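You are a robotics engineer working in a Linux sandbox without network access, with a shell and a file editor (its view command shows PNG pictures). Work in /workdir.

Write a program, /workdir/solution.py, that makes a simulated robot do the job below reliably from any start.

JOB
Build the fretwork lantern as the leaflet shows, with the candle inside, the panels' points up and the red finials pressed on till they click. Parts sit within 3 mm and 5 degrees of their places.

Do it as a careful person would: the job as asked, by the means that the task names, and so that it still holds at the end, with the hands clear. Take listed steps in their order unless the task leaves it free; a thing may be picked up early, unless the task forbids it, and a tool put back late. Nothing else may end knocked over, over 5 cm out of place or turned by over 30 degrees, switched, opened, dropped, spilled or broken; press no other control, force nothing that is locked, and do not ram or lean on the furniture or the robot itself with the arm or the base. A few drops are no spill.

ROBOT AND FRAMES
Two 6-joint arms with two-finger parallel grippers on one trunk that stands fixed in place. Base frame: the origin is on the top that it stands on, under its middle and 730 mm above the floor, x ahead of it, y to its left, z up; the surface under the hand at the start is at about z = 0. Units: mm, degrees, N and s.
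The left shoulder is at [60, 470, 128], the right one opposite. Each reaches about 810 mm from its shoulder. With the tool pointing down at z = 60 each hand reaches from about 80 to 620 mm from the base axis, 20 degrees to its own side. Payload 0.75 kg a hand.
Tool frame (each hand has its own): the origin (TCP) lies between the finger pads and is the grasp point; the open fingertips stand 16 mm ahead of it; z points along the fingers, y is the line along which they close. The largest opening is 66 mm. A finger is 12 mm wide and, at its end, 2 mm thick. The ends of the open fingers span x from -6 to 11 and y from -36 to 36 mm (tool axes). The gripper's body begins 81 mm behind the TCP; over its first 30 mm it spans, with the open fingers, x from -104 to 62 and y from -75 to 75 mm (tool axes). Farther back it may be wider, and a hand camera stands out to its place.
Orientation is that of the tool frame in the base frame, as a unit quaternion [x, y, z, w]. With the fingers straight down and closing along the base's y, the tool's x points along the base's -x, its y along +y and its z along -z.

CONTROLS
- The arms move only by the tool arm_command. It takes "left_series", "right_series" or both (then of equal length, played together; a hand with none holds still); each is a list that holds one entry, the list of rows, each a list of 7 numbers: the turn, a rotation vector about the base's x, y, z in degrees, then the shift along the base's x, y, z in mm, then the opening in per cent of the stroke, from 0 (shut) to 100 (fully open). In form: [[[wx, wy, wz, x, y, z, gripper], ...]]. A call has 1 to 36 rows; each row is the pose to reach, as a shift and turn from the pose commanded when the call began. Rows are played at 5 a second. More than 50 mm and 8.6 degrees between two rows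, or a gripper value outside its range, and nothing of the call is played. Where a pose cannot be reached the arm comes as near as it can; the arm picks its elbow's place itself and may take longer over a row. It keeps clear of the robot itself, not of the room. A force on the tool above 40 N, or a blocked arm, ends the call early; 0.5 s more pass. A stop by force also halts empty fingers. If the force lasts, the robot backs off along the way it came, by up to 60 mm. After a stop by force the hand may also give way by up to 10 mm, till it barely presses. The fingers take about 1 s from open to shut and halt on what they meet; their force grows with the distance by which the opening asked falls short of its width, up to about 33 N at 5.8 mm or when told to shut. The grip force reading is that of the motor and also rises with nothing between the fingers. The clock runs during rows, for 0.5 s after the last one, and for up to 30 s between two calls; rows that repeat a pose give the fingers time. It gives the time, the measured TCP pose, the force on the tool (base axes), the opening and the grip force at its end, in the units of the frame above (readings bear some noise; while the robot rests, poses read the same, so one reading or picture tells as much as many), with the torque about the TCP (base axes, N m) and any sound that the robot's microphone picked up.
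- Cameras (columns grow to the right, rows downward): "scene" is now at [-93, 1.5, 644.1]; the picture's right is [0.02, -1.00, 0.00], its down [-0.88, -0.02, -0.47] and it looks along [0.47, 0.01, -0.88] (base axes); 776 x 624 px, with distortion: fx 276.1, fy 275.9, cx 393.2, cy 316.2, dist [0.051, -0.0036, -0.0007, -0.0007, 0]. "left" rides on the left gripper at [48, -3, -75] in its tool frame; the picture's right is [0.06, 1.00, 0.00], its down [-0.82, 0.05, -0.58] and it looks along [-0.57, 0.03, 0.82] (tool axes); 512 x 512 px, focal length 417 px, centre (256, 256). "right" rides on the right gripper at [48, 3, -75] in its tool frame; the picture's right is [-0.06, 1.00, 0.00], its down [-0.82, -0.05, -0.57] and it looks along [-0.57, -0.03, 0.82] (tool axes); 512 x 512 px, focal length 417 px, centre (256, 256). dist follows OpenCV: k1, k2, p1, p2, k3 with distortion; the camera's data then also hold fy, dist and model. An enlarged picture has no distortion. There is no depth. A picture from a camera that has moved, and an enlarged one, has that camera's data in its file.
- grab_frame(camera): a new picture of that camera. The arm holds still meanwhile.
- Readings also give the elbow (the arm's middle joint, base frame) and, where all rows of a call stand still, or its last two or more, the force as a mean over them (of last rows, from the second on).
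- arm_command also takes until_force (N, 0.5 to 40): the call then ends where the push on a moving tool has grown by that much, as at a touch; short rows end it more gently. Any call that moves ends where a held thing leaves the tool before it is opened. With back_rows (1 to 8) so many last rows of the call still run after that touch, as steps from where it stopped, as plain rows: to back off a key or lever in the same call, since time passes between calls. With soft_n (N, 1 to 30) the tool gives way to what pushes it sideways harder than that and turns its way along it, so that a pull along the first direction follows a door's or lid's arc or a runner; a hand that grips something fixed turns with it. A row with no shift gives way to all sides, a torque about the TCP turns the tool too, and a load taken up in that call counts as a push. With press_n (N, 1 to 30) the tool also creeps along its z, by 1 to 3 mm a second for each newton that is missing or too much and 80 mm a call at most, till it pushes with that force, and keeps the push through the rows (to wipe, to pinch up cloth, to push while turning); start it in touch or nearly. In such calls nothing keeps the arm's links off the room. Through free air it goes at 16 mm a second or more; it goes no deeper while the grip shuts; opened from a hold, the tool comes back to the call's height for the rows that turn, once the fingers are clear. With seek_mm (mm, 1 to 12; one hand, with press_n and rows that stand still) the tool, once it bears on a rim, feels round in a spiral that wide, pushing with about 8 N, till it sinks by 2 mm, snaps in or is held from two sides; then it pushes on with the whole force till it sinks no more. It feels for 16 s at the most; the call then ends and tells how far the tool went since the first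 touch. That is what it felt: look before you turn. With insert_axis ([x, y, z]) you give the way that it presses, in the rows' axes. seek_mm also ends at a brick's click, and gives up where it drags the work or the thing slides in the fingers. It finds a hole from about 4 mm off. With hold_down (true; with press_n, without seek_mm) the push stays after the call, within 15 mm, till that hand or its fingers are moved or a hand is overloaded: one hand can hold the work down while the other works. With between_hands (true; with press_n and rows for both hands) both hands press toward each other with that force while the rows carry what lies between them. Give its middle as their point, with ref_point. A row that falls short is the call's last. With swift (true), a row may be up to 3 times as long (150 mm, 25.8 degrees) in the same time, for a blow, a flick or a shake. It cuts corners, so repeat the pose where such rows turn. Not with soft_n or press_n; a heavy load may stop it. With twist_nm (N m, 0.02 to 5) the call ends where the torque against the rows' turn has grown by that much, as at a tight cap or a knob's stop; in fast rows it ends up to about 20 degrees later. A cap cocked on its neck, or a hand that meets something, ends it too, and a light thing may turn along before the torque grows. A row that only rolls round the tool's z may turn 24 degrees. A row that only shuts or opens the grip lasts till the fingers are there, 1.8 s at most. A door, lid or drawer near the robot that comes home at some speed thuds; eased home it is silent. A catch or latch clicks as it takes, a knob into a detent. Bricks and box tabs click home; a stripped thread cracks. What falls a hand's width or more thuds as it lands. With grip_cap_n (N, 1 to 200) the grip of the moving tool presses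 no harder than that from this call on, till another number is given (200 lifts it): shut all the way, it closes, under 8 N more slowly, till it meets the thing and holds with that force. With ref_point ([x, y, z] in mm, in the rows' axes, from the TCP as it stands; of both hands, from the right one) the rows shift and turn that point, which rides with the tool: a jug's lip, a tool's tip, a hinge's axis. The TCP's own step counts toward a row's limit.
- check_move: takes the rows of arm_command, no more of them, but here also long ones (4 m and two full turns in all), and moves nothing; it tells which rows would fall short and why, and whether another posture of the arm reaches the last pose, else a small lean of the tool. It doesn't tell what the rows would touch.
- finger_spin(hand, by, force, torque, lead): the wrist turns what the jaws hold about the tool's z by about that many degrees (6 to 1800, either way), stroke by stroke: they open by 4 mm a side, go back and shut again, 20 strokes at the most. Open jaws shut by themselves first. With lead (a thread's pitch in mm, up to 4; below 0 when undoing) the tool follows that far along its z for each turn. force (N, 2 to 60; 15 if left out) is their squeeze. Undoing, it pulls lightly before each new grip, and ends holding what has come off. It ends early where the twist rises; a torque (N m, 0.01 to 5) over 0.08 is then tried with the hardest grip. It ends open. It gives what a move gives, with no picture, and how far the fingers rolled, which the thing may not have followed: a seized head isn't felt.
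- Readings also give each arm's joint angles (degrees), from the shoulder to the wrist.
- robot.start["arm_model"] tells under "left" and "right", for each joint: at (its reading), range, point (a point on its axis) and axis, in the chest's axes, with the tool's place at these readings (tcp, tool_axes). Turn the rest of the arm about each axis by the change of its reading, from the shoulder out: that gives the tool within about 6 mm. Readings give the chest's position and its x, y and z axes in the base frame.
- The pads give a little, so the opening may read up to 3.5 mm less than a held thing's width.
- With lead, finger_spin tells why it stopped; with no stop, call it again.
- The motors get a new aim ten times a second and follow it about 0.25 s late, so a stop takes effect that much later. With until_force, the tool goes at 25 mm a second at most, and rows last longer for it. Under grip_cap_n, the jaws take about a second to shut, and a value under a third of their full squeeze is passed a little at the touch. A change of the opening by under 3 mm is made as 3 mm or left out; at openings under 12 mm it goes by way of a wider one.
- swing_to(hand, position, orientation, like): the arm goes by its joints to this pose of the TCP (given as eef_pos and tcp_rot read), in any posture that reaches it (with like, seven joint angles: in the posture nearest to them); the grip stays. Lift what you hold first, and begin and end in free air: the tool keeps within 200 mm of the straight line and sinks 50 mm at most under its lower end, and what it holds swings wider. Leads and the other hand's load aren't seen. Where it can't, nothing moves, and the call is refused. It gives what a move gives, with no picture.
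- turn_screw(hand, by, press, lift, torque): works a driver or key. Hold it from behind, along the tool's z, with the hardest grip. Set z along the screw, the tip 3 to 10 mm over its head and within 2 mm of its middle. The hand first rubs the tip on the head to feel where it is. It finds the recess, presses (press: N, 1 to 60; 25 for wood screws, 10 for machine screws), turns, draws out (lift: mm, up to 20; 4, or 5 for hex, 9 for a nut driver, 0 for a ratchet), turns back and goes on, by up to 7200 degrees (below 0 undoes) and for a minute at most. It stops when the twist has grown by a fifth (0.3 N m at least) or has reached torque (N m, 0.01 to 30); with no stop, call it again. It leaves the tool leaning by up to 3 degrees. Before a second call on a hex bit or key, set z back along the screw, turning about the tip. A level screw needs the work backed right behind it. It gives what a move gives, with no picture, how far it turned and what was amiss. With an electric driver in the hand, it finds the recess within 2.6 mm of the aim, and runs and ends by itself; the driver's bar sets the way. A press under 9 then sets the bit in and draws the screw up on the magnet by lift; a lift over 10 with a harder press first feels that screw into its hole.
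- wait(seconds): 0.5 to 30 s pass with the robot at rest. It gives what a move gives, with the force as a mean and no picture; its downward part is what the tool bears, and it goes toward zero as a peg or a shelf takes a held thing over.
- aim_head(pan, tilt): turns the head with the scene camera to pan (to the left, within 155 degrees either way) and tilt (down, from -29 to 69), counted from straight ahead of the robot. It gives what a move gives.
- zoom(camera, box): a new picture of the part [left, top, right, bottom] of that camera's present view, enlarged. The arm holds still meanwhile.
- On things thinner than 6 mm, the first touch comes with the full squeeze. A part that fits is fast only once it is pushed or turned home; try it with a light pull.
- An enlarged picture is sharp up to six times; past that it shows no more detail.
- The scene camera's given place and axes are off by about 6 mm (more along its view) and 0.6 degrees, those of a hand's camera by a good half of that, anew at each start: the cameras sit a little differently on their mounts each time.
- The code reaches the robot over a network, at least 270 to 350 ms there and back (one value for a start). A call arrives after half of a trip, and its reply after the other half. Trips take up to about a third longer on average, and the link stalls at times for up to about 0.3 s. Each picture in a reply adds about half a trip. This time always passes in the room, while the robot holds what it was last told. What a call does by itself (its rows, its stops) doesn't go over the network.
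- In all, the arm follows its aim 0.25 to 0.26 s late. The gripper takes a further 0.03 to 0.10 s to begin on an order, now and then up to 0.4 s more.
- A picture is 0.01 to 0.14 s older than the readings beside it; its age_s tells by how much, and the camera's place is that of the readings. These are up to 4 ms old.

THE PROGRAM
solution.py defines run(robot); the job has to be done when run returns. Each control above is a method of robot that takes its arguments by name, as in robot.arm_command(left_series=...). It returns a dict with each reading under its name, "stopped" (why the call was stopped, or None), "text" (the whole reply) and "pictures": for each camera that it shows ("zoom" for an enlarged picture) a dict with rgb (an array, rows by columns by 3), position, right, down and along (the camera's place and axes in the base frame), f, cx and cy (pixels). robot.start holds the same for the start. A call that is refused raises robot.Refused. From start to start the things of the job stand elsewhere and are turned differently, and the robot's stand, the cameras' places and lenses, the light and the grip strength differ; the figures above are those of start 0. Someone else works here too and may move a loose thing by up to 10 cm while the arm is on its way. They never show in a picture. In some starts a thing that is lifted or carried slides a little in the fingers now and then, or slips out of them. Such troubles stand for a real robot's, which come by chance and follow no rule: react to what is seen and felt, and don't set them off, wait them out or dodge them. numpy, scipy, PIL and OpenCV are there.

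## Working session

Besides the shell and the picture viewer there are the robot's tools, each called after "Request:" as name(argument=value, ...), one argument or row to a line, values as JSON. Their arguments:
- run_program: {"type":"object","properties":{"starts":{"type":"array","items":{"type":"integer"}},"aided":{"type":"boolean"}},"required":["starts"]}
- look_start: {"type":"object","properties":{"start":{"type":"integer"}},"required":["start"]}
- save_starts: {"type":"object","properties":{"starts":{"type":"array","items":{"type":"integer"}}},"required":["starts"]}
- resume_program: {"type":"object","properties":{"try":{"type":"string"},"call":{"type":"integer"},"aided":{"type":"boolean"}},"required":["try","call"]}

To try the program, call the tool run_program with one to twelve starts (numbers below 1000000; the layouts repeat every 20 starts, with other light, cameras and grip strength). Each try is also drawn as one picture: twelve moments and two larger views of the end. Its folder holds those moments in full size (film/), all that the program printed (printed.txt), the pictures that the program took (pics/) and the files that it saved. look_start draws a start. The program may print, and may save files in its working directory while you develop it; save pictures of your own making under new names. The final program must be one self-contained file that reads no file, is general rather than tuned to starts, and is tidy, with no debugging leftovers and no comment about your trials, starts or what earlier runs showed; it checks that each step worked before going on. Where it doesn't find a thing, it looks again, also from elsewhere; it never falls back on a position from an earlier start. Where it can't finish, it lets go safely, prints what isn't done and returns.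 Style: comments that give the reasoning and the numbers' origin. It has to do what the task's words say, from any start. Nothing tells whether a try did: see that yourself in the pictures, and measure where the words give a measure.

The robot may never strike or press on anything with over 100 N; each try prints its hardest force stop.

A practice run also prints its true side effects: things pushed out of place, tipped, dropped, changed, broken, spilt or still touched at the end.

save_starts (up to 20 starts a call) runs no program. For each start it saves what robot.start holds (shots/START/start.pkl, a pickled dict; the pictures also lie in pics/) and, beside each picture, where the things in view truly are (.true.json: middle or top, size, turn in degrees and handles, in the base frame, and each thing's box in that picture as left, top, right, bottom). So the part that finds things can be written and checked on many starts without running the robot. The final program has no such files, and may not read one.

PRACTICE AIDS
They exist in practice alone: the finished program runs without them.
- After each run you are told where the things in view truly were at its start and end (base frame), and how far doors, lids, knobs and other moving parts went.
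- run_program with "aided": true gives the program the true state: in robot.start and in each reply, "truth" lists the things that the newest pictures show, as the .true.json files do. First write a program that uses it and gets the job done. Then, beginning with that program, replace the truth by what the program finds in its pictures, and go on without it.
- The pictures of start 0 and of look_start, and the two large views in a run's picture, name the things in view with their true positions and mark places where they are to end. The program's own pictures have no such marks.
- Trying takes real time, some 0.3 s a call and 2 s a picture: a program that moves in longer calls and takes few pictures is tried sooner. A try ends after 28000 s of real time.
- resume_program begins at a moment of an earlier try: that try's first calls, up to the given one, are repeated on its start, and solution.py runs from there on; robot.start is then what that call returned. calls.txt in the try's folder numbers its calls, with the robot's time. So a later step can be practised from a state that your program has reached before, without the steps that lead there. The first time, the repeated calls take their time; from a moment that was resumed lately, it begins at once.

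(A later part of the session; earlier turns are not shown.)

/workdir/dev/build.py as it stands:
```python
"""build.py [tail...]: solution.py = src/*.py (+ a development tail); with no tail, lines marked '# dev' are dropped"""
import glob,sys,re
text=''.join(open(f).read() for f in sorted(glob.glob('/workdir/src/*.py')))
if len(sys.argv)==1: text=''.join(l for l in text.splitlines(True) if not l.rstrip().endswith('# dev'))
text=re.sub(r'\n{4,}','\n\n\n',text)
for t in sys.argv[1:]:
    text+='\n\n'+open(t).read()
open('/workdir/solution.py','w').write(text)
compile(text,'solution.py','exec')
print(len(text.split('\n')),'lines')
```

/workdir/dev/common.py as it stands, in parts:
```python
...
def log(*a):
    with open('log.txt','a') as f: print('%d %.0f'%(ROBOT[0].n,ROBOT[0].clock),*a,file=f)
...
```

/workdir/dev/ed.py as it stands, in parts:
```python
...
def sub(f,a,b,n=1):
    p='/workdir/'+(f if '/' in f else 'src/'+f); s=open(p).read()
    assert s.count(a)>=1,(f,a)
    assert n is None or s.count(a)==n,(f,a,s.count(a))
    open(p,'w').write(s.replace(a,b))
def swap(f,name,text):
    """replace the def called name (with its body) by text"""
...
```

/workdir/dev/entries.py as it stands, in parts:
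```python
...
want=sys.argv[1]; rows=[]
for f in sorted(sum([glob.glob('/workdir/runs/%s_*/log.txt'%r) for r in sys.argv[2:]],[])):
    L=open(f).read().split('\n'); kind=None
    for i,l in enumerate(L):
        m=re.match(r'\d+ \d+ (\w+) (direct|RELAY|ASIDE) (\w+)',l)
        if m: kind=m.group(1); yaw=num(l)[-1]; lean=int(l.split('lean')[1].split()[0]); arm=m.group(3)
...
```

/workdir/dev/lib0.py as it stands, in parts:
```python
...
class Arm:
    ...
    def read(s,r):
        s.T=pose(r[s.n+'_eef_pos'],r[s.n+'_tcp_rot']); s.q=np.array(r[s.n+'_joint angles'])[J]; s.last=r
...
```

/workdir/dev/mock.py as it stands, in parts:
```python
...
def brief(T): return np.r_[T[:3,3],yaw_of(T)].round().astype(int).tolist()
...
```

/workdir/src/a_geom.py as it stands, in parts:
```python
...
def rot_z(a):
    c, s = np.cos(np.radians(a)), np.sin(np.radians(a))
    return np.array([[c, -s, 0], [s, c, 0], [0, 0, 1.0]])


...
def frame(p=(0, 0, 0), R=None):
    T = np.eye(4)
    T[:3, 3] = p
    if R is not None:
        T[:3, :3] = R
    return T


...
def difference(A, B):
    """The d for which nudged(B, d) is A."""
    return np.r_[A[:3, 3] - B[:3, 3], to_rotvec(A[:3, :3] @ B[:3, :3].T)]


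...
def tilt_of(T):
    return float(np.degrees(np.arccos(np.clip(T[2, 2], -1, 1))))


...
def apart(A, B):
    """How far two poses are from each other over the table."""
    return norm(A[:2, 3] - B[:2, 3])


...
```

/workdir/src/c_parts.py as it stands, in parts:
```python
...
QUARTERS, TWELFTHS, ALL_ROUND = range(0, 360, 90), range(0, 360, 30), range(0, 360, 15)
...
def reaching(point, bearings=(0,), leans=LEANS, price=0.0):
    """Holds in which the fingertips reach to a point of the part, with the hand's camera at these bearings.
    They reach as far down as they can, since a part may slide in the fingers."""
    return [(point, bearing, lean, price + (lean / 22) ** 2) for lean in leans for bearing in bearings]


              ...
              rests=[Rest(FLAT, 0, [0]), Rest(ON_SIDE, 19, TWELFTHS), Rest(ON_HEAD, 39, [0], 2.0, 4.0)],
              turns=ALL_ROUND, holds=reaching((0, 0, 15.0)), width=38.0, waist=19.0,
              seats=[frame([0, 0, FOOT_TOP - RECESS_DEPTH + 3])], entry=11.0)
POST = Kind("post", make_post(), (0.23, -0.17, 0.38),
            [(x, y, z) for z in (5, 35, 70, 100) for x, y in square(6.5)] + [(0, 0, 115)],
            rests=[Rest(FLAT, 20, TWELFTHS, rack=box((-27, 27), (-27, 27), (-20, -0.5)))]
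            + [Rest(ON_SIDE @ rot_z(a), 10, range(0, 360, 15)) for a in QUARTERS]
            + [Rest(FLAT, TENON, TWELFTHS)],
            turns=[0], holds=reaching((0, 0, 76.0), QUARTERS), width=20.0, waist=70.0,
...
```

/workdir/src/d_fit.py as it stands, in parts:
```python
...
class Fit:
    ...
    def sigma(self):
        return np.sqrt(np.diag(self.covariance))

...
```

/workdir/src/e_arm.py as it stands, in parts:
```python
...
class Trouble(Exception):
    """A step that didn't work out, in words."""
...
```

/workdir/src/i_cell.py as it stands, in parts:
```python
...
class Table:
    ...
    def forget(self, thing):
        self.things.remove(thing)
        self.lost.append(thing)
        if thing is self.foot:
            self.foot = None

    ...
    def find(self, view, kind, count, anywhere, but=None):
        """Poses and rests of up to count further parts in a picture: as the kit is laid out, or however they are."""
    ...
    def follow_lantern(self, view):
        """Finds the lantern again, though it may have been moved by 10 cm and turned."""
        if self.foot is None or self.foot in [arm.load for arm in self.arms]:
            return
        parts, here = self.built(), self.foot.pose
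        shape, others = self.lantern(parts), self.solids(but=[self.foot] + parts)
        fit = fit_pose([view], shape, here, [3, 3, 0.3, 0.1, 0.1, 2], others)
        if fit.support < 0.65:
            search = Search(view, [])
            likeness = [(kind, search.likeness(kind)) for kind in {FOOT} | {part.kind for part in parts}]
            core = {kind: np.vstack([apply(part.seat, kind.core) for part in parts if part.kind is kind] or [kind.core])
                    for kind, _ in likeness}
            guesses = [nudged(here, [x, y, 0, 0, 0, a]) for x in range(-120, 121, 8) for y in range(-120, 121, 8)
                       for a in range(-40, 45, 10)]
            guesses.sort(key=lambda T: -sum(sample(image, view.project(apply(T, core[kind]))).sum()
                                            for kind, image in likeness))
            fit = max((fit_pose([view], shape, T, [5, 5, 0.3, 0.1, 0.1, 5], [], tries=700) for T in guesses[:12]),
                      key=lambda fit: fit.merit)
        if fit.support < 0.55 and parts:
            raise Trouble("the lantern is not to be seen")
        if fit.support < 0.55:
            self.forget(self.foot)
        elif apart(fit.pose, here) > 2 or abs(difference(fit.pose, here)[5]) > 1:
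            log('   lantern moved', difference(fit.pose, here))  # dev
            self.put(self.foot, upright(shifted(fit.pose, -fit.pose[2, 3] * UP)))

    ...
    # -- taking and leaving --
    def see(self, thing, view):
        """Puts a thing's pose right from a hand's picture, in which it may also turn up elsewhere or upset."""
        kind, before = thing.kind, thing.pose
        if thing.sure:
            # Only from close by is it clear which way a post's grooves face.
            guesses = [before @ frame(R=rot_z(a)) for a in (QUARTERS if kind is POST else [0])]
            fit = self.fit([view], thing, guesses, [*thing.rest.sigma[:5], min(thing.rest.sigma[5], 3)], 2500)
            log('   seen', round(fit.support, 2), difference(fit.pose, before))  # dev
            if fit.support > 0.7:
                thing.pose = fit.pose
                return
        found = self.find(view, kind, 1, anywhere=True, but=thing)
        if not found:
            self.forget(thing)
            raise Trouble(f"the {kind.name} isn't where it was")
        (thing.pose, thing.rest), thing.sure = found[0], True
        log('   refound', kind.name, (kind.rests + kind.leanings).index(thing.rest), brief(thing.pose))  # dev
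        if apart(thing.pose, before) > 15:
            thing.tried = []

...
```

View /tmp/v.png

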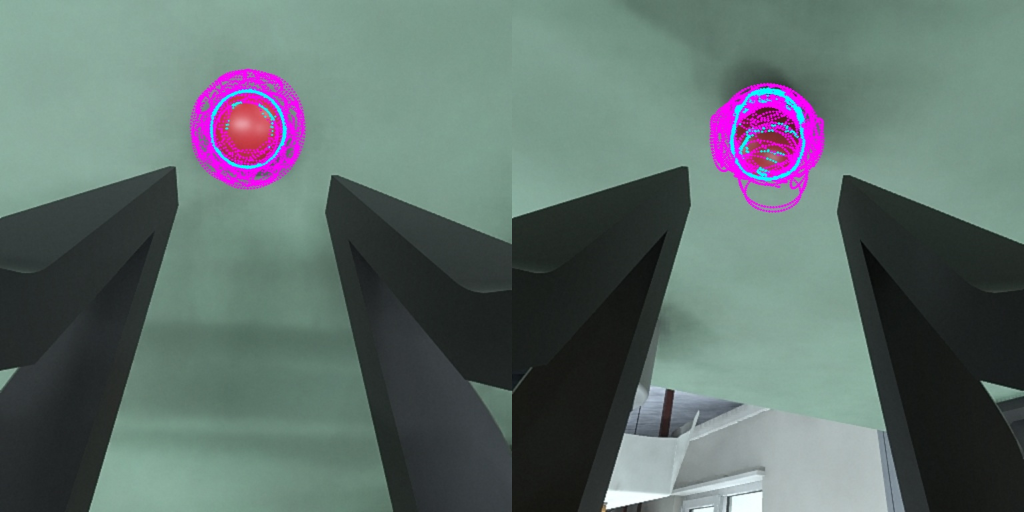

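```bash
cd /workdir && grep -E "^120 " runs/041_start79/fits.txt | cut -c1-100 | sed -E 's/ +/ /g' | sort -k3 -r | head -4; grep -E "^120 " runs/041_start79/fits.txt | head -1 | cut -c1-100; python3 - <<'EOF'
exec(open('/workdir/dev/ed.py').read())
swap('i_cell.py','see','''
    def see(self, thing, view):
        """Puts a thing's pose right from a hand's picture, in which it may also turn up elsewhere or upset."""
        kind, before = thing.kind, thing.pose
        # Only from close by is it clear which way a post's grooves face.
        guesses = [before @ frame(R=rot_z(a)) for a in (QUARTERS if kind is POST else [0])]
        fit = self.fit([view], thing, guesses, [*thing.rest.sigma[:5], min(thing.rest.sigma[5], 3)], 2500)
        log('   seen', round(fit.support, 2), difference(fit.pose, before))  # dev
        found = [(fit.pose, thing.rest)] if fit.support > 0.7 else []
        if not (found and thing.sure):
            found = self.find(view, kind, 1, anywhere=True, but=thing) + found
            if found: log('   refound', kind.name, len(found), (kind.rests + kind.leanings).index(found[0][1]), brief(found[0][0]))  # dev
        if not found:
            self.forget(thing)
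            raise Trouble(f"the {kind.name} isn't where it was")
        (thing.pose, thing.rest), thing.sure = found[0], True
        if apart(thing.pose, before) > 15:
            thing.tried = []
''')
sub('c_parts.py','holds=reaching((0, 0, 15.0)), width=38.0','holds=reaching((0, 0, 17.0)), width=38.0')
EOF
grep -n "thing.rest, thing.tried = " -B2 -A5 src/i_cell.py
```

```text
120 finial 0.84 120:95/120 moved [ -0.22 -4.68 -10.06 -20.87 -2.06 -7.64] sd [ 0.31 0.32 0.44 
120 finial 0.84 120:95/120 moved [ -0.22 -4.68 -10.06 -20.87 -2.06 -7.64] sd [ 0.31 0.32 0.44 
120 finial 0.82 120:71/97 moved [ -4.88 1.49 -6.85 8.54 11.35 -24.68] sd [ 0.56 0.63 0.69 6
120 finial 0.82 120:71/97 moved [ -4.88 1.49 -6.85 8.54 11.35 -24.68] sd [ 0.56 0.63 0.69 6
120 finial 0.18 120:29/119 moved [ 0.16  0.67  0.06 -0.1  -0.05 -0.  ] sd [0.51 0.38 0.77 0.97 0.97 
350-            raise Trouble(f"something lies where the {thing.kind.name} was to go")
351-        self.leave(arm)
352:        thing.rest, thing.tried = thing.kind.standing, []
353-        thing.sure = tilt_of(goal) < 1 and thing.rest is not None
354-        thing.pose = upright(thing.pose) if thing.sure else thing.pose
355-        self.see(thing, arm.look())
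```

```bash
cd /workdir && python3 - <<'EOF'
exec(open('/workdir/dev/ed.py').read())
sub('i_cell.py','''        thing.rest, thing.tried = thing.kind.standing, []
        thing.sure = tilt_of(goal) < 1 and thing.rest is not None
''','''        thing.rest, thing.tried = thing.kind.standing or thing.rest, []
        thing.sure = tilt_of(goal) < 1 and thing.rest is thing.kind.standing
''')
EOF
python3 dev/build.py dev/common.py dev/t_run.py && python3 dev/lint.py | grep -v "attribute?"; cat > dev/sum.py <<'EOF'
"""sum.py RUN: troubles, tries and the like per start"""
import sys,glob,re
for f in sorted(glob.glob('/workdir/runs/%s_*/log.txt'%sys.argv[1]),key=lambda f:int(f.split('start')[1].split('/')[0])):
    L=open(f).read().split('\n'); out=[]; kind=None; n=0
    for l in L:
        m=re.match(r'\d+ \d+ (\w+) (direct|RELAY|ASIDE)',l)
        if m: kind=m.group(1)
        if ' try ' in l: n+=1
        if 'checkpoint install' in l: out.append('%s%d'%(kind[:2],n)); n=0
    print(f.split('/')[-2],' '.join(out),L[-2].split()[:2])
    for l in L:
        if 'TROUBLE' in l or 'Traceback' in l or 'lantern moved' in l: print('     ',re.sub(' +',' ',l)[:130])
EOF
python3 dev/sum.py 041
```

```text
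2352 lines
041_start71 cu1 ca1 po1 po2 po4 po2 pa1 pa1 pa2 pa1 ro3 fi2 fi1 fi1 fi1 co1 ['631', '1374']
      136 341 TROUBLE the lantern isn't where it was
      146 351 lantern moved [ 7.59 -1.43 -0.06 -0.03 -0.07 -0.18]
041_start79 cu1 ca1 po4 po1 po1 po1 pa1 pa1 pa1 pa1 ro1 fi1 fi1 fi2 fi1 co1 ['707', '1672']
      70 202 TROUBLE the finial isn't where it was
      105 294 TROUBLE the left arm was stopped: stopped in row 6 (left hand): the held thing left the tool; the commanded pose is now th
      120 331 TROUBLE the finial isn't where it was
      198 552 TROUBLE the right arm was stopped: stopped in row 13 (right hand): the held thing left the tool; the commanded pose is now
```

Request:
run_program(
  starts=[60,61,62,63,64,65,66,67,68,69,70,72],
)

```text
start 60: the program ran to its end; ended at 1392 s after 605 calls; force stops 0; side effects: none; picture: runs/042_start60/film.png
truly, at the start (base frame, mm): lantern foot middle [220.0, 24.0, 11.0], turned 168.0 degrees; grooved post middle [173.0, 336.0, 75.0], turned 0.0 degrees; fretwork panel middle [303.0, 322.0, 56.0], turned 0.0 degrees; grooved post middle [173.0, 282.0, 75.0], turned 90.0 degrees; fretwork panel middle [303.0, 268.0, 56.0], turned 0.0 degrees; grooved post middle [173.0, 228.0, 75.0], turned -90.0 degrees; fretwork panel middle [303.0, 218.0, 56.0], turned 0.0 degrees; grooved post middle [173.0, 174.0, 75.0], turned 0.0 degrees; fretwork panel middle [303.0, 168.0, 56.0], turned 0.0 degrees; brass candle cup middle [429.0, -285.0, 7.0], turned 40.0 degrees; votive candle middle [160.0, -102.0, 20.0], turned -34.0 degrees; lantern roof middle [348.0, -155.0, 17.0], turned -90.0 degrees; brass cowl middle [40.0, -316.0, 20.0], turned -137.0 degrees; wooden finial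 middle [341.0, -352.0, 12.0], turned -132.0 degrees; wooden finial middle [384.0, 98.0, 12.0], turned -40.0 degrees; wooden finial middle [362.0, 46.0, 12.0], turned -123.0 degrees
truly, at the end (base frame, mm): lantern foot middle [235.0, 55.0, 11.0], turned 149.0 degrees; fretwork panel middle [275.0, 31.0, 74.0], turned -122.0 degrees; grooved post middle [220.0, 118.0, 77.0], turned 59.0 degrees; grooved post middle [251.0, -8.0, 77.0], turned -121.0 degrees; fretwork panel middle [196.0, 80.0, 74.0], turned 59.0 degrees; grooved post middle [172.0, 40.0, 77.0], turned 149.0 degrees; fretwork panel middle [211.0, 16.0, 74.0], turned -31.0 degrees; brass candle cup middle [235.0, 55.0, 24.0], turned 10.0 degrees; votive candle middle [236.0, 56.0, 40.0], turned -50.0 degrees; lantern roof middle [236.0, 55.0, 132.0], turned -121.0 degrees; brass cowl middle [236.0, 55.0, 150.0], turned 147.0 degrees; wooden finial middle [172.0, 40.0, 149.0], turned -105.0 degrees; wooden finial middle [299.0, 70.0, 149.0], turned -159.0 degrees; wooden finial middle [220.0, 118.0, 149.0], turned 113.0 degrees; wooden finial middle [251.0, -8.0, 149.0], turned -170.0 degrees
The lantern is built.

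start 61: the program ran to its end; ended at 1328 s after 599 calls; force stops 0; side effects: none; picture: runs/042_start61/film.png
truly, at the start (base frame, mm): lantern foot middle [342.0, 39.0, 11.0], turned 165.0 degrees; grooved post middle [273.0, 336.0, 75.0], turned 0.0 degrees; fretwork panel middle [403.0, 322.0, 56.0], turned 0.0 degrees; grooved post middle [273.0, 282.0, 75.0], turned 90.0 degrees; fretwork panel middle [403.0, 268.0, 56.0], turned 0.0 degrees; grooved post middle [273.0, 228.0, 75.0], turned -90.0 degrees; fretwork panel middle [403.0, 218.0, 56.0], turned 0.0 degrees; grooved post middle [273.0, 174.0, 75.0], turned 0.0 degrees; fretwork panel middle [403.0, 168.0, 56.0], turned 0.0 degrees; brass candle cup middle [96.0, 53.0, 7.0], turned -50.0 degrees; votive candle middle [109.0, -230.0, 20.0], turned 85.0 degrees; lantern roof middle [418.0, -128.0, 15.0], turned -89.0 degrees; brass cowl middle [216.0, -140.0, 20.0], turned 118.0 degrees; wooden finial middle [280.0, -270.0, 12.0], turned -18.0 degrees; wooden finial middle [342.0, -265.0, 12.0], turned 111.0 degrees; wooden finial middle [435.0, -312.0, 12.0], turned -131.0 degrees
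truly, at the end (base frame, mm): lantern foot middle [250.0, 46.0, 11.0], turned 166.0 degrees; grooved post middle [194.0, 12.0, 77.0], turned 166.0 degrees; fretwork panel middle [295.0, 34.0, 74.0], turned 76.0 degrees; grooved post middle [217.0, 102.0, 77.0], turned 76.0 degrees; fretwork panel middle [262.0, 90.0, 74.0], turned -14.0 degrees; grooved post middle [283.0, -10.0, 77.0], turned -104.0 degrees; fretwork panel middle [205.0, 58.0, 74.0], turned -104.0 degrees; grooved post middle [306.0, 79.0, 77.0], turned -14.0 degrees; fretwork panel middle [239.0, 1.0, 74.0], turned 166.0 degrees; brass candle cup middle [250.0, 45.0, 24.0], turned -94.0 degrees; votive candle middle [250.0, 45.0, 40.0], turned 85.0 degrees; lantern roof middle [251.0, 46.0, 132.0], turned -104.0 degrees; brass cowl middle [251.0, 47.0, 150.0], turned 149.0 degrees; wooden finial middle [194.0, 12.0, 149.0], turned -6.0 degrees; wooden finial middle [217.0, 102.0, 149.0], turned 78.0 degrees; wooden finial middle [306.0, 79.0, 149.0], turned -73.0 degrees
The lantern is built.

start 62: the program ran to its end; ended at 1311 s after 589 calls; force stops 0; side effects: none; picture: runs/042_start62/film.png
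truly, at the start (base frame, mm): lantern foot middle [163.0, 17.0, 11.0], turned 131.0 degrees; grooved post middle [173.0, 336.0, 75.0], turned 0.0 degrees; fretwork panel middle [303.0, 322.0, 56.0], turned 0.0 degrees; grooved post middle [173.0, 282.0, 75.0], turned 90.0 degrees; fretwork panel middle [303.0, 268.0, 56.0], turned 0.0 degrees; grooved post middle [173.0, 228.0, 75.0], turned -90.0 degrees; fretwork panel middle [303.0, 218.0, 56.0], turned 0.0 degrees; grooved post middle [173.0, 174.0, 75.0], turned 0.0 degrees; fretwork panel middle [303.0, 168.0, 56.0], turned 0.0 degrees; brass candle cup middle [142.0, -193.0, 7.0], turned 7.0 degrees; votive candle middle [295.0, -44.0, 20.0], turned 117.0 degrees; lantern roof middle [348.0, -155.0, 17.0], turned -90.0 degrees; brass cowl middle [344.0, -300.0, 20.0], turned 136.0 degrees; wooden finial middle [20.0, -196.0, 12.0], turned -27.0 degrees; wooden finial middle [249.0, -227.0, 12.0], turned 117.0 degrees; wooden finial middle [288.0, 101.0, 12.0], turned 123.0 degrees
truly, at the end (base frame, mm): lantern foot middle [235.0, 56.0, 11.0], turned 60.0 degrees; grooved post middle [219.0, 119.0, 77.0], turned 59.0 degrees; grooved post middle [172.0, 40.0, 77.0], turned 150.0 degrees; grooved post middle [251.0, -7.0, 77.0], turned -121.0 degrees; fretwork panel middle [195.0, 80.0, 74.0], turned 59.0 degrees; fretwork panel middle [211.0, 16.0, 74.0], turned -31.0 degrees; brass candle cup middle [235.0, 56.0, 24.0], turned -41.0 degrees; votive candle middle [235.0, 55.0, 40.0], turned 100.0 degrees; lantern roof middle [234.0, 56.0, 132.0], turned -120.0 degrees; brass cowl middle [235.0, 57.0, 150.0], turned -165.0 degrees; wooden finial middle [172.0, 40.0, 149.0], turned -27.0 degrees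; wooden finial middle [251.0, -7.0, 149.0], turned 117.0 degrees; wooden finial middle [298.0, 72.0, 149.0], turned 111.0 degrees; wooden finial middle [219.0, 119.0, 149.0], turned -34.0 degrees
The lantern is built.

start 63: the program ran to its end; ended at 1283 s after 602 calls; force stops 0; side effects: lantern finial is still touched; picture: runs/042_start63/film.png
truly, at the start (base frame, mm): lantern foot middle [228.0, 40.0, 11.0], turned -85.0 degrees; grooved post middle [173.0, 336.0, 75.0], turned 0.0 degrees; fretwork panel middle [303.0, 322.0, 56.0], turned 0.0 degrees; grooved post middle [173.0, 282.0, 75.0], turned 90.0 degrees; fretwork panel middle [303.0, 268.0, 56.0], turned 0.0 degrees; grooved post middle [173.0, 228.0, 75.0], turned -90.0 degrees; fretwork panel middle [303.0, 218.0, 56.0], turned 0.0 degrees; grooved post middle [173.0, 174.0, 75.0], turned 0.0 degrees; fretwork panel middle [303.0, 168.0, 56.0], turned 0.0 degrees; brass candle cup middle [177.0, -354.0, 7.0], turned -34.0 degrees; votive candle middle [339.0, -47.0, 20.0], turned 141.0 degrees; lantern roof middle [348.0, -155.0, 17.0], turned -90.0 degrees; brass cowl middle [20.0, -289.0, 20.0], turned 144.0 degrees; wooden finial middle [98.0, -332.0, 12.0], turned -17.0 degrees; wooden finial middle [27.0, -76.0, 12.0], turned -121.0 degrees; wooden finial middle [82.0, -84.0, 12.0], turned 78.0 degrees
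truly, at the end (base frame, mm): lantern foot middle [253.0, 43.0, 11.0], turned -105.0 degrees; grooved post middle [196.0, 10.0, 77.0], turned 166.0 degrees; fretwork panel middle [297.0, 31.0, 74.0], turned 75.0 degrees; grooved post middle [219.0, 100.0, 77.0], turned 75.0 degrees; fretwork panel middle [264.0, 87.0, 74.0], turned -15.0 degrees; grooved post middle [286.0, -13.0, 77.0], turned -105.0 degrees; fretwork panel middle [208.0, 55.0, 74.0], turned -105.0 degrees; grooved post middle [309.0, 76.0, 77.0], turned -14.0 degrees; fretwork panel middle [241.0, -1.0, 74.0], turned 165.0 degrees; brass candle cup middle [253.0, 43.0, 24.0], turned -95.0 degrees; votive candle middle [253.0, 43.0, 40.0], turned 140.0 degrees; lantern roof middle [253.0, 44.0, 132.0], turned 165.0 degrees; brass cowl middle [20.0, -289.0, 20.0], turned 144.0 degrees; wooden finial middle [309.0, 76.0, 149.0], turned -155.0 degrees; wooden finial middle [30.0, -71.0, 22.0], turned -120.0 degrees; wooden finial middle [219.0, 100.0, 149.0], turned 33.0 degrees
Trouble: the right arm was stopped: out of reach.
Trouble: the right arm was stopped: out of reach.
Trouble: the right arm was stopped: out of reach.
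Trouble: the right arm was stopped: out of reach.
Trouble: the right arm was stopped: out of reach.
Trouble: the right arm was stopped: out of reach.
Trouble: the right arm was stopped: out of reach.
Trouble: the right arm was stopped: out of reach.
Trouble: the right arm was stopped: out of reach.
Trouble: the right arm was stopped: out of reach.
Not yet built in: finial (1), cowl (1)

start 64: the program ran to its end; ended at 1312 s after 569 calls; force stops 0; side effects: none; picture: runs/042_start64/film.png
truly, at the start (base frame, mm): lantern foot middle [274.0, 1.0, 11.0], turned -96.0 degrees; grooved post middle [173.0, 336.0, 75.0], turned 0.0 degrees; fretwork panel middle [303.0, 322.0, 56.0], turned 0.0 degrees; grooved post middle [173.0, 282.0, 75.0], turned 90.0 degrees; fretwork panel middle [303.0, 268.0, 56.0], turned 0.0 degrees; grooved post middle [173.0, 228.0, 75.0], turned -90.0 degrees; fretwork panel middle [303.0, 218.0, 56.0], turned 0.0 degrees; grooved post middle [173.0, 174.0, 75.0], turned 0.0 degrees; fretwork panel middle [303.0, 168.0, 56.0], turned 0.0 degrees; brass candle cup middle [117.0, -346.0, 7.0], turned -74.0 degrees; votive candle middle [205.0, -247.0, 20.0], turned -50.0 degrees; lantern roof middle [348.0, -155.0, 17.0], turned -90.0 degrees; brass cowl middle [454.0, -298.0, 20.0], turned -39.0 degrees; wooden finial middle [153.0, -104.0, 12.0], turned -131.0 degrees; wooden finial middle [80.0, -181.0, 12.0], turned 163.0 degrees; wooden finial middle [104.0, -286.0, 12.0], turned 137.0 degrees
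truly, at the end (base frame, mm): lantern foot middle [283.0, 35.0, 11.0], turned -120.0 degrees; grooved post middle [346.0, 52.0, 77.0], turned -30.0 degrees; fretwork panel middle [323.0, 12.0, 74.0], turned 60.0 degrees; grooved post middle [266.0, 98.0, 77.0], turned 60.0 degrees; fretwork panel middle [305.0, 76.0, 74.0], turned -30.0 degrees; grooved post middle [300.0, -28.0, 77.0], turned -121.0 degrees; fretwork panel middle [243.0, 58.0, 74.0], turned -120.0 degrees; grooved post middle [220.0, 18.0, 77.0], turned 151.0 degrees; fretwork panel middle [260.0, -4.0, 74.0], turned 151.0 degrees; brass candle cup middle [283.0, 36.0, 24.0], turned -164.0 degrees; votive candle middle [283.0, 36.0, 40.0], turned -50.0 degrees; lantern roof middle [283.0, 35.0, 132.0], turned -120.0 degrees; brass cowl middle [282.0, 35.0, 150.0], turned 4.0 degrees; wooden finial middle [346.0, 52.0, 149.0], turned 169.0 degrees; wooden finial middle [266.0, 98.0, 149.0], turned 73.0 degrees; wooden finial middle [300.0, -28.0, 149.0], turned -117.0 degrees
Trouble: the cowl isn't where it was.
The lantern is built.

start 65: the program ran to its end; ended at 755 s after 401 calls; force stops 0; side effects: none; picture: runs/042_start65/film.png
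truly, at the start (base frame, mm): lantern foot middle [108.0, 209.0, 11.0], turned 134.0 degrees; grooved post middle [223.0, 286.0, 75.0], turned 0.0 degrees; fretwork panel middle [353.0, 272.0, 56.0], turned 0.0 degrees; grooved post middle [223.0, 232.0, 75.0], turned 90.0 degrees; fretwork panel middle [353.0, 218.0, 56.0], turned 0.0 degrees; grooved post middle [223.0, 178.0, 75.0], turned -90.0 degrees; fretwork panel middle [353.0, 168.0, 56.0], turned 0.0 degrees; grooved post middle [223.0, 124.0, 75.0], turned 0.0 degrees; fretwork panel middle [353.0, 118.0, 56.0], turned 0.0 degrees; brass candle cup middle [241.0, -238.0, 7.0], turned 68.0 degrees; votive candle middle [386.0, -37.0, 20.0], turned 10.0 degrees; lantern roof middle [398.0, -205.0, 17.0], turned -90.0 degrees; brass cowl middle [91.0, -244.0, 20.0], turned 33.0 degrees; wooden finial middle [300.0, -401.0, 12.0], turned 104.0 degrees; wooden finial middle [326.0, 63.0, 12.0], turned -43.0 degrees; wooden finial middle [257.0, 38.0, 12.0], turned -90.0 degrees
truly, at the end (base frame, mm): lantern foot middle [283.0, 9.0, 11.0], turned -46.0 degrees; grooved post middle [281.0, -56.0, 77.0], turned -136.0 degrees; fretwork panel middle [353.0, 272.0, 56.0], turned 0.0 degrees; grooved post middle [217.0, 10.0, 77.0], turned 134.0 degrees; fretwork panel middle [353.0, 218.0, 56.0], turned 0.0 degrees; grooved post middle [347.0, 7.0, 77.0], turned -46.0 degrees; fretwork panel middle [353.0, 168.0, 56.0], turned 0.0 degrees; grooved post middle [284.0, 73.0, 77.0], turned 44.0 degrees; fretwork panel middle [353.0, 118.0, 56.0], turned 0.0 degrees; brass candle cup middle [283.0, 8.0, 24.0], turned 83.0 degrees; votive candle middle [282.0, 9.0, 40.0], turned 25.0 degrees; lantern roof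 middle [398.0, -205.0, 17.0], turned -90.0 degrees; brass cowl middle [91.0, -244.0, 20.0], turned 33.0 degrees; wooden finial middle [300.0, -401.0, 12.0], turned 104.0 degrees; wooden finial middle [293.0, 337.0, 12.0], turned 151.0 degrees; wooden finial middle [250.0, -140.0, 12.0], turned 15.0 degrees
Trouble: the left arm has no free way there.
Trouble: the left arm has no free way there.
Trouble: neither arm can bring the panel to its place.
Trouble: neither arm can bring the panel to its place.
Trouble: neither arm can bring the panel to its place.
Trouble: neither arm can bring the panel to its place.
Trouble: neither arm can bring the panel to its place.
Trouble: neither arm can bring the panel to its place.
Trouble: neither arm can bring the panel to its place.
Trouble: neither arm can bring the panel to its place.
Not yet built in: panel (4), roof (1), finial (4), cowl (1)

start 66: the program ran to its end; ended at 1408 s after 622 calls; force stops 0; side effects: none; picture: runs/042_start66/film.png
truly, at the start (base frame, mm): lantern foot middle [190.0, 42.0, 11.0], turned -89.0 degrees; grooved post middle [173.0, 336.0, 75.0], turned 0.0 degrees; fretwork panel middle [303.0, 322.0, 56.0], turned 0.0 degrees; grooved post middle [173.0, 282.0, 75.0], turned 90.0 degrees; fretwork panel middle [303.0, 268.0, 56.0], turned 0.0 degrees; grooved post middle [173.0, 228.0, 75.0], turned -90.0 degrees; fretwork panel middle [303.0, 218.0, 56.0], turned 0.0 degrees; grooved post middle [173.0, 174.0, 75.0], turned 0.0 degrees; fretwork panel middle [303.0, 168.0, 56.0], turned 0.0 degrees; brass candle cup middle [66.0, -161.0, 7.0], turned -152.0 degrees; votive candle middle [150.0, -76.0, 20.0], turned 18.0 degrees; lantern roof middle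 [348.0, -155.0, 17.0], turned -90.0 degrees; brass cowl middle [316.0, 22.0, 20.0], turned 96.0 degrees; wooden finial middle [222.0, -220.0, 12.0], turned 128.0 degrees; wooden finial middle [165.0, -340.0, 12.0], turned -39.0 degrees; wooden finial middle [252.0, -292.0, 12.0], turned 70.0 degrees
truly, at the end (base frame, mm): lantern foot middle [245.0, 40.0, 11.0], turned -105.0 degrees; grooved post middle [189.0, 7.0, 77.0], turned 165.0 degrees; fretwork panel middle [289.0, 28.0, 74.0], turned 75.0 degrees; grooved post middle [212.0, 96.0, 77.0], turned 76.0 degrees; fretwork panel middle [257.0, 84.0, 74.0], turned -15.0 degrees; grooved post middle [278.0, -17.0, 77.0], turned -105.0 degrees; fretwork panel middle [201.0, 51.0, 74.0], turned -105.0 degrees; grooved post middle [301.0, 72.0, 77.0], turned -15.0 degrees; fretwork panel middle [233.0, -5.0, 74.0], turned 165.0 degrees; brass candle cup middle [245.0, 39.0, 24.0], turned -151.0 degrees; votive candle middle [244.0, 38.0, 40.0], turned 18.0 degrees; lantern roof middle [244.0, 39.0, 132.0], turned -15.0 degrees; brass cowl middle [244.0, 39.0, 150.0], turned 124.0 degrees; wooden finial middle [278.0, -16.0, 149.0], turned 100.0 degrees; wooden finial middle [212.0, 96.0, 149.0], turned 150.0 degrees; wooden finial middle [301.0, 72.0, 149.0], turned 115.0 degrees
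Trouble: the right arm was stopped: stopped in row 10 (right hand): the held thing left the tool; the commanded pose is now the measured one.
The lantern is built.

start 67: the program ran to its end; ended at 1169 s after 544 calls; force stops 0; side effects: none; picture: runs/042_start67/film.png
truly, at the start (base frame, mm): lantern foot middle [175.0, -36.0, 11.0], turned 37.0 degrees; grooved post middle [173.0, 336.0, 75.0], turned 0.0 degrees; fretwork panel middle [303.0, 322.0, 56.0], turned 0.0 degrees; grooved post middle [173.0, 282.0, 75.0], turned 90.0 degrees; fretwork panel middle [303.0, 268.0, 56.0], turned 0.0 degrees; grooved post middle [173.0, 228.0, 75.0], turned -90.0 degrees; fretwork panel middle [303.0, 218.0, 56.0], turned 0.0 degrees; grooved post middle [173.0, 174.0, 75.0], turned 0.0 degrees; fretwork panel middle [303.0, 168.0, 56.0], turned 0.0 degrees; brass candle cup middle [203.0, -280.0, 7.0], turned 0.0 degrees; votive candle middle [109.0, -173.0, 20.0], turned 37.0 degrees; lantern roof middle [359.0, -154.0, 17.0], turned -94.0 degrees; brass cowl middle [272.0, -381.0, 20.0], turned 103.0 degrees; wooden finial middle [-10.0, -204.0, 12.0], turned -68.0 degrees; wooden finial middle [18.0, 91.0, 12.0], turned 13.0 degrees; wooden finial middle [47.0, -130.0, 12.0], turned 5.0 degrees
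truly, at the end (base frame, mm): lantern foot middle [251.0, 48.0, 11.0], turned 75.0 degrees; grooved post middle [307.0, 81.0, 77.0], turned -15.0 degrees; fretwork panel middle [295.0, 37.0, 74.0], turned -105.0 degrees; grooved post middle [218.0, 104.0, 77.0], turned 75.0 degrees; fretwork panel middle [262.0, 92.0, 74.0], turned -15.0 degrees; grooved post middle [284.0, -8.0, 77.0], turned -105.0 degrees; fretwork panel middle [207.0, 60.0, 74.0], turned -105.0 degrees; grooved post middle [195.0, 15.0, 77.0], turned 166.0 degrees; lantern roof middle [251.0, 48.0, 132.0], turned -105.0 degrees; brass cowl middle [272.0, -381.0, 20.0], turned 103.0 degrees; wooden finial middle [218.0, 104.0, 149.0], turned -127.0 degrees; wooden finial middle [-67.0, 67.0, 12.0], turned 20.0 degrees; wooden finial middle [307.0, 81.0, 149.0], turned -41.0 degrees; wooden finial middle [284.0, -9.0, 149.0], turned -93.0 degrees
Trouble: the finial isn't where it was.
Trouble: neither arm can bring the finial to its place.
Trouble: neither arm can bring the finial to its place.
Trouble: neither arm can bring the finial to its place.
Trouble: neither arm can bring the finial to its place.
Trouble: neither arm can bring the finial to its place.
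Trouble: neither arm can bring the finial to its place.
Trouble: neither arm can bring the finial to its place.
Not yet built in: finial (1), cowl (1)

start 68: the program ran to its end; ended at 1278 s after 557 calls; force stops 0; side effects: none; picture: runs/042_start68/film.png
truly, at the start (base frame, mm): lantern foot middle [345.0, 14.0, 11.0], turned 114.0 degrees; grooved post middle [273.0, 336.0, 75.0], turned 0.0 degrees; fretwork panel middle [403.0, 322.0, 56.0], turned 0.0 degrees; grooved post middle [273.0, 282.0, 75.0], turned 90.0 degrees; fretwork panel middle [403.0, 268.0, 56.0], turned 0.0 degrees; grooved post middle [273.0, 228.0, 75.0], turned -90.0 degrees; fretwork panel middle [403.0, 218.0, 56.0], turned 0.0 degrees; grooved post middle [273.0, 174.0, 75.0], turned 0.0 degrees; fretwork panel middle [403.0, 168.0, 56.0], turned 0.0 degrees; brass candle cup middle [71.0, -155.0, 7.0], turned 108.0 degrees; votive candle middle [243.0, -334.0, 20.0], turned 145.0 degrees; lantern roof middle [394.0, -205.0, 14.0], turned -97.0 degrees; brass cowl middle [530.0, -343.0, 20.0], turned 41.0 degrees; wooden finial middle [77.0, 145.0, 12.0], turned -52.0 degrees; wooden finial middle [157.0, -76.0, 12.0], turned 97.0 degrees; wooden finial middle [263.0, -252.0, 12.0], turned 37.0 degrees
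truly, at the end (base frame, mm): lantern foot middle [261.0, 48.0, 11.0], turned 165.0 degrees; grooved post middle [204.0, 16.0, 77.0], turned 164.0 degrees; fretwork panel middle [306.0, 36.0, 74.0], turned 75.0 degrees; grooved post middle [229.0, 104.0, 77.0], turned 75.0 degrees; fretwork panel middle [273.0, 92.0, 74.0], turned -15.0 degrees; grooved post middle [293.0, -9.0, 77.0], turned -106.0 degrees; fretwork panel middle [217.0, 60.0, 74.0], turned 74.0 degrees; grooved post middle [318.0, 80.0, 77.0], turned -16.0 degrees; fretwork panel middle [249.0, 3.0, 74.0], turned 165.0 degrees; brass candle cup middle [261.0, 48.0, 24.0], turned 91.0 degrees; votive candle middle [262.0, 49.0, 40.0], turned 160.0 degrees; lantern roof middle [261.0, 48.0, 132.0], turned 165.0 degrees; brass cowl middle [261.0, 49.0, 150.0], turned 102.0 degrees; wooden finial middle [204.0, 16.0, 149.0], turned -96.0 degrees; wooden finial middle [229.0, 105.0, 149.0], turned 66.0 degrees; wooden finial middle [293.0, -9.0, 149.0], turned 33.0 degrees
The lantern is built.

start 69: the program ran to its end; ended at 1373 s after 596 calls; force stops 0; side effects: none; picture: runs/042_start69/film.png
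truly, at the start (base frame, mm): lantern foot middle [109.0, 232.0, 11.0], turned -30.0 degrees; grooved post middle [273.0, 336.0, 75.0], turned 0.0 degrees; fretwork panel middle [403.0, 322.0, 56.0], turned 0.0 degrees; grooved post middle [273.0, 282.0, 75.0], turned 90.0 degrees; fretwork panel middle [403.0, 268.0, 56.0], turned 0.0 degrees; grooved post middle [273.0, 228.0, 75.0], turned -90.0 degrees; fretwork panel middle [403.0, 218.0, 56.0], turned 0.0 degrees; grooved post middle [273.0, 174.0, 75.0], turned 0.0 degrees; fretwork panel middle [403.0, 168.0, 56.0], turned 0.0 degrees; brass candle cup middle [414.0, 57.0, 7.0], turned -171.0 degrees; votive candle middle [163.0, -150.0, 20.0], turned -67.0 degrees; lantern roof middle [454.0, -182.0, 17.0], turned -88.0 degrees; brass cowl middle [367.0, -318.0, 20.0], turned 157.0 degrees; wooden finial middle [475.0, 126.0, 12.0], turned 69.0 degrees; wooden finial middle [227.0, -300.0, 12.0], turned 180.0 degrees; wooden finial middle [398.0, -16.0, 12.0], turned 169.0 degrees
truly, at the end (base frame, mm): lantern foot middle [247.0, 54.0, 11.0], turned -15.0 degrees; grooved post middle [191.0, 21.0, 77.0], turned 165.0 degrees; grooved post middle [214.0, 110.0, 77.0], turned 76.0 degrees; grooved post middle [280.0, -2.0, 77.0], turned -104.0 degrees; fretwork panel middle [202.0, 66.0, 74.0], turned -105.0 degrees; grooved post middle [304.0, 87.0, 77.0], turned -15.0 degrees; fretwork panel middle [236.0, 9.0, 74.0], turned -14.0 degrees; votive candle middle [248.0, 55.0, 40.0], turned -82.0 degrees; lantern roof middle [247.0, 54.0, 132.0], turned -104.0 degrees; brass cowl middle [248.0, 55.0, 150.0], turned -142.0 degrees; wooden finial middle [304.0, 87.0, 149.0], turned 76.0 degrees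; wooden finial middle [191.0, 21.0, 149.0], turned 61.0 degrees; wooden finial middle [280.0, -2.0, 149.0], turned -101.0 degrees; wooden finial middle [214.0, 110.0, 149.0], turned 63.0 degrees; sliding fretwork lid middle [156.0, 790.0, 22.0], turned -90.0 degrees
The lantern is built.

start 70: the program ran to its end; ended at 1364 s after 619 calls; force stops 0; side effects: none; picture: runs/042_start70/film.png
truly, at the start (base frame, mm): lantern foot middle [246.0, 8.0, 11.0], turned -93.0 degrees; grooved post middle [173.0, 336.0, 75.0], turned 0.0 degrees; fretwork panel middle [303.0, 322.0, 56.0], turned 0.0 degrees; grooved post middle [173.0, 282.0, 75.0], turned 90.0 degrees; fretwork panel middle [303.0, 268.0, 56.0], turned 0.0 degrees; grooved post middle [173.0, 228.0, 75.0], turned -90.0 degrees; fretwork panel middle [303.0, 218.0, 56.0], turned 0.0 degrees; grooved post middle [173.0, 174.0, 75.0], turned 0.0 degrees; fretwork panel middle [303.0, 168.0, 56.0], turned 0.0 degrees; brass candle cup middle [42.0, -166.0, 7.0], turned -49.0 degrees; votive candle middle [383.0, 9.0, 20.0], turned 137.0 degrees; lantern roof middle [348.0, -155.0, 17.0], turned -90.0 degrees; brass cowl middle [207.0, -284.0, 20.0], turned -100.0 degrees; wooden finial middle [230.0, -186.0, 12.0], turned 90.0 degrees; wooden finial middle [116.0, 14.0, 12.0], turned -22.0 degrees; wooden finial middle [76.0, -34.0, 12.0], turned 59.0 degrees
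truly, at the end (base frame, mm): lantern foot middle [257.0, 62.0, 11.0], turned -104.0 degrees; grooved post middle [201.0, 28.0, 77.0], turned 167.0 degrees; fretwork panel middle [302.0, 50.0, 74.0], turned 76.0 degrees; grooved post middle [223.0, 118.0, 77.0], turned 76.0 degrees; fretwork panel middle [267.0, 107.0, 74.0], turned -14.0 degrees; grooved post middle [291.0, 6.0, 77.0], turned -104.0 degrees; fretwork panel middle [212.0, 72.0, 74.0], turned -104.0 degrees; grooved post middle [312.0, 96.0, 77.0], turned -14.0 degrees; fretwork panel middle [246.0, 17.0, 74.0], turned 166.0 degrees; brass candle cup middle [257.0, 61.0, 24.0], turned -66.0 degrees; votive candle middle [258.0, 61.0, 40.0], turned 137.0 degrees; lantern roof middle [257.0, 61.0, 132.0], turned 76.0 degrees; brass cowl middle [257.0, 62.0, 150.0], turned -70.0 degrees; wooden finial middle [291.0, 6.0, 149.0], turned 60.0 degrees; wooden finial middle [201.0, 28.0, 149.0], turned -22.0 degrees; wooden finial middle [223.0, 118.0, 149.0], turned 16.0 degrees
Trouble: the right arm was stopped: stopped in row 5 (right hand): the held thing left the tool; the commanded pose is now the measured one.
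The lantern is built.

start 72: the program ran to its end; ended at 1251 s after 567 calls; force stops 0; side effects: none; picture: runs/042_start72/film.png
truly, at the start (base frame, mm): lantern foot middle [272.0, 61.0, 11.0], turned 77.0 degrees; grooved post middle [173.0, 336.0, 75.0], turned 0.0 degrees; fretwork panel middle [303.0, 322.0, 56.0], turned 0.0 degrees; grooved post middle [173.0, 282.0, 75.0], turned 90.0 degrees; fretwork panel middle [303.0, 268.0, 56.0], turned 0.0 degrees; grooved post middle [173.0, 228.0, 75.0], turned -90.0 degrees; fretwork panel middle [303.0, 218.0, 56.0], turned 0.0 degrees; grooved post middle [173.0, 174.0, 75.0], turned 0.0 degrees; fretwork panel middle [303.0, 168.0, 56.0], turned 0.0 degrees; brass candle cup middle [147.0, -103.0, 7.0], turned 26.0 degrees; votive candle middle [96.0, -239.0, 20.0], turned 138.0 degrees; lantern roof middle [342.0, -158.0, 17.0], turned -93.0 degrees; brass cowl middle [337.0, -390.0, 20.0], turned -13.0 degrees; wooden finial middle [198.0, -326.0, 12.0], turned -88.0 degrees; wooden finial middle [430.0, -255.0, 12.0], turned 165.0 degrees; wooden finial middle [173.0, -202.0, 12.0], turned 109.0 degrees
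truly, at the end (base frame, mm): lantern foot middle [272.0, 61.0, 11.0], turned 77.0 degrees; grooved post middle [217.0, 26.0, 77.0], turned 167.0 degrees; fretwork panel middle [227.0, 71.0, 74.0], turned -102.0 degrees; grooved post middle [237.0, 116.0, 77.0], turned 77.0 degrees; fretwork panel middle [263.0, 16.0, 74.0], turned -13.0 degrees; grooved post middle [307.0, 6.0, 77.0], turned -103.0 degrees; fretwork panel middle [318.0, 51.0, 74.0], turned 77.0 degrees; grooved post middle [327.0, 96.0, 77.0], turned -13.0 degrees; fretwork panel middle [282.0, 106.0, 74.0], turned -13.0 degrees; brass candle cup middle [273.0, 61.0, 24.0], turned -60.0 degrees; votive candle middle [273.0, 62.0, 40.0], turned 96.0 degrees; lantern roof middle [272.0, 61.0, 132.0], turned -13.0 degrees; brass cowl middle [272.0, 62.0, 150.0], turned 34.0 degrees; wooden finial middle [307.0, 6.0, 149.0], turned -101.0 degrees; wooden finial middle [327.0, 96.0, 149.0], turned 167.0 degrees; wooden finial middle [217.0, 26.0, 149.0], turned 141.0 degrees
The lantern is built.
```

```bash
cd /workdir && python3 dev/sum.py 042 | grep -v TROUBLE; grep -n -m1 -B9 -A14 TROUBLE runs/042_start63/log.txt | grep -v "checkpoint" | sed -E 's/^[0-9]+[-:]//; s/ +/ /g; s/\[ /[/g' | cut -c1-260; tail -8 runs/042_start63/plays.txt | cut -c1-120
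```

```text
042_start60 cu1 ca1 po3 po3 po3 po1 pa1 pa1 pa1 pa1 ro2 fi1 fi2 fi1 fi1 co1 ['605', '1391']
042_start61 cu1 ca1 po2 po1 po1 po2 pa1 pa1 pa1 pa1 ro1 fi3 fi1 fi2 fi3 co1 ['599', '1328']
042_start62 cu2 ca1 po1 po1 po3 po3 pa1 pa1 pa1 pa1 ro1 fi1 fi1 fi1 fi1 co1 ['589', '1311']
042_start63 cu1 ca1 po1 po3 po1 po1 pa1 pa1 pa1 pa2 ro1 fi1 fi2 fi2 ['602', '1283']
042_start64 cu1 ca1 po1 po2 po1 po1 pa1 pa2 pa1 pa1 ro1 fi1 fi1 fi1 fi1 co1 ['569', '1312']
042_start65 cu1 ca1 po3 po1 po4 po2 ['401', '751']
042_start66 cu1 ca1 po2 po3 po2 po2 pa1 pa1 pa2 pa1 ro1 fi1 fi1 fi1 fi1 co1 ['622', '1408']
042_start67 cu1 ca1 po1 po1 po1 po1 pa1 pa1 pa1 pa1 ro1 fi1 fi1 fi1 ['544', '1165']
042_start68 cu1 ca1 po1 po1 po1 po3 pa1 pa1 pa1 pa1 ro1 fi2 fi1 fi1 fi1 co1 ['557', '1278']
042_start69 cu1 ca1 po1 po2 po1 po1 pa2 pa1 pa1 pa3 ro1 fi2 fi1 fi2 fi1 co1 ['596', '1372']
042_start70 cu1 ca2 po3 po1 po3 po1 pa1 pa1 pa1 pa1 ro1 fi1 fi2 fi1 fi2 co1 ['619', '1364']
042_start72 cu1 ca1 po2 po1 po4 po2 pa1 pa1 pa1 pa1 ro1 fi1 fi1 fi1 fi2 co1 ['567', '1251']
505 1168 settle [1.28 0.2 -0.08] [-0.07 -0.17 0.22] [-0.11 -0.03 0.05 -0.13 -0.15 0.12]
506 1170 settle [0.06 -0.41 0.1 ] [-0.13 -0.09 0.09] [0.03 -0.04 0.03 -0.03 -0.15 0.12]
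508 1175 ! arm_command None ['heard: snap']
508 1175 press left 9 [0.71 1.4 -1.02] [0.37 -0.19 -0.02] [-1.0, 0.1, 11.1]
510 1180 finial direct right 6.7 lean 51 [24.5, -75.6, -0.3, -0.3, -0.1, 165.0] [195.8, 10.0, 138.8, 0.0, 0.0, 105.6]
514 1194 seen 0.98 [-1.37 1. -1.1 0.05 -0.16 0. ]
516 1200 settle [0.56 0.22 -0.6 ] [0.01 -0.01 -0.3 ] [-0.08 0.03 0.12 0.2 -0.21 -0.07]
518 1202 ! arm_command None ["right hand out of reach, approached as far as the arm can: row 3 (row 3: the arm would meet the robot's body; short by 6.0 mm and 0.0 degrees)"]
518 1202 TROUBLE the right arm was stopped: out of reach
532 1219 ! arm_command None ["right hand out of reach, approached as far as the arm can: row 1 (row 1: the arm would meet the robot's body; short by 11.0 mm and 1.0 degrees)"]
532 1219 TROUBLE the right arm was stopped: out of reach
543 1229 ! arm_command None ["right hand out of reach, approached as far as the arm can: row 1 (row 1: the arm would meet the robot's body; short by 12.0 mm and 1.0 degrees)"]
543 1229 TROUBLE the right arm was stopped: out of reach
554 1239 ! arm_command None ["right hand out of reach, approached as far as the arm can: row 1 (row 1: the arm would meet the robot's body; short by 14.0 mm and 1.0 degrees)"]
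554 1239 TROUBLE the right arm was stopped: out of reach
565 1250 ! arm_command None ["right hand out of reach, approached as far as the arm can: row 1 (row 1: the arm would meet the robot's body; short by 14.0 mm and 1.0 degrees)"]
565 1250 TROUBLE the right arm was stopped: out of reach
576 1259 ! arm_command None ["right hand out of reach, approached as far as the arm can: row 1 (row 1: the arm would meet the robot's body; short by 15.0 mm and 1.0 degrees)"]
576 1259 TROUBLE the right arm was stopped: out of reach
587 1269 ! arm_command None ["right hand out of reach, approached as far as the arm can: row 1 (row 1: the arm would meet the robot's body; short by 14.0 mm and 1.0 degrees)"]
587 1269 TROUBLE the right arm was stopped: out of reach
598 1278 ! arm_command None ["right hand out of reach, approached as far as the arm can: row 1 (row 1: the arm would meet the robot's body; short by 15.0 mm and 1.0 degrees)"]
598 1278 TROUBLE the right arm was stopped: out of reach
577 -1 8.915 -31.263 112.549 3.472 98.817 13.186 9.245 -31.39 113.018 3.4 98.9 13.3 -0.1 -0.4 1.2 0.0 0.04 0.03
578 1 71.224 22.855 114.112 61.146 61.791 -129.616 71.248 23.708 114.525 60.8 61.6 -129.6 0.4 -0.3 -0.3 0.01 0.01 -0.01
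587 1 71.224 22.887 114.05 61.146 61.791 -129.616 71.244 23.73 114.482 60.8 61.6 -129.6 0.3 0.9 -0.8 0.03 -0.01 -0.04
588 -1 8.838 -31.127 112.579 3.472 98.817 13.186 9.172 -31.262 113.208 3.4 98.9 13.3 -1.0 -0.2 -0.6 -0.02 -0.06 0.06
589 1 71.224 22.887 114.05 61.146 61.791 -129.616 71.244 23.713 114.487 60.8 61.6 -129.6 0.3 -0.9 0.1 -0.03 -0.01 -0.01
598 1 71.229 22.88 114.035 61.146 61.791 -129.616 71.249 23.723 114.467 60.8 61.6 -129.6 0.2 0.2 -0.8 0.02 -0.01 0.0
600 1 71.229 22.88 114.035 61.146 61.791 -129.616 71.249 23.723 114.467 60.8 61.6 -129.6 0.2 0.8 0.9 0.02 0.01 0.02
602 1 71.229 22.88 114.035 61.146 61.791 -129.616 71.249 23.723 114.467 60.8 61.6 -129.6 -0.9 -0.2 0.0 0.01 0.01 0.03
```

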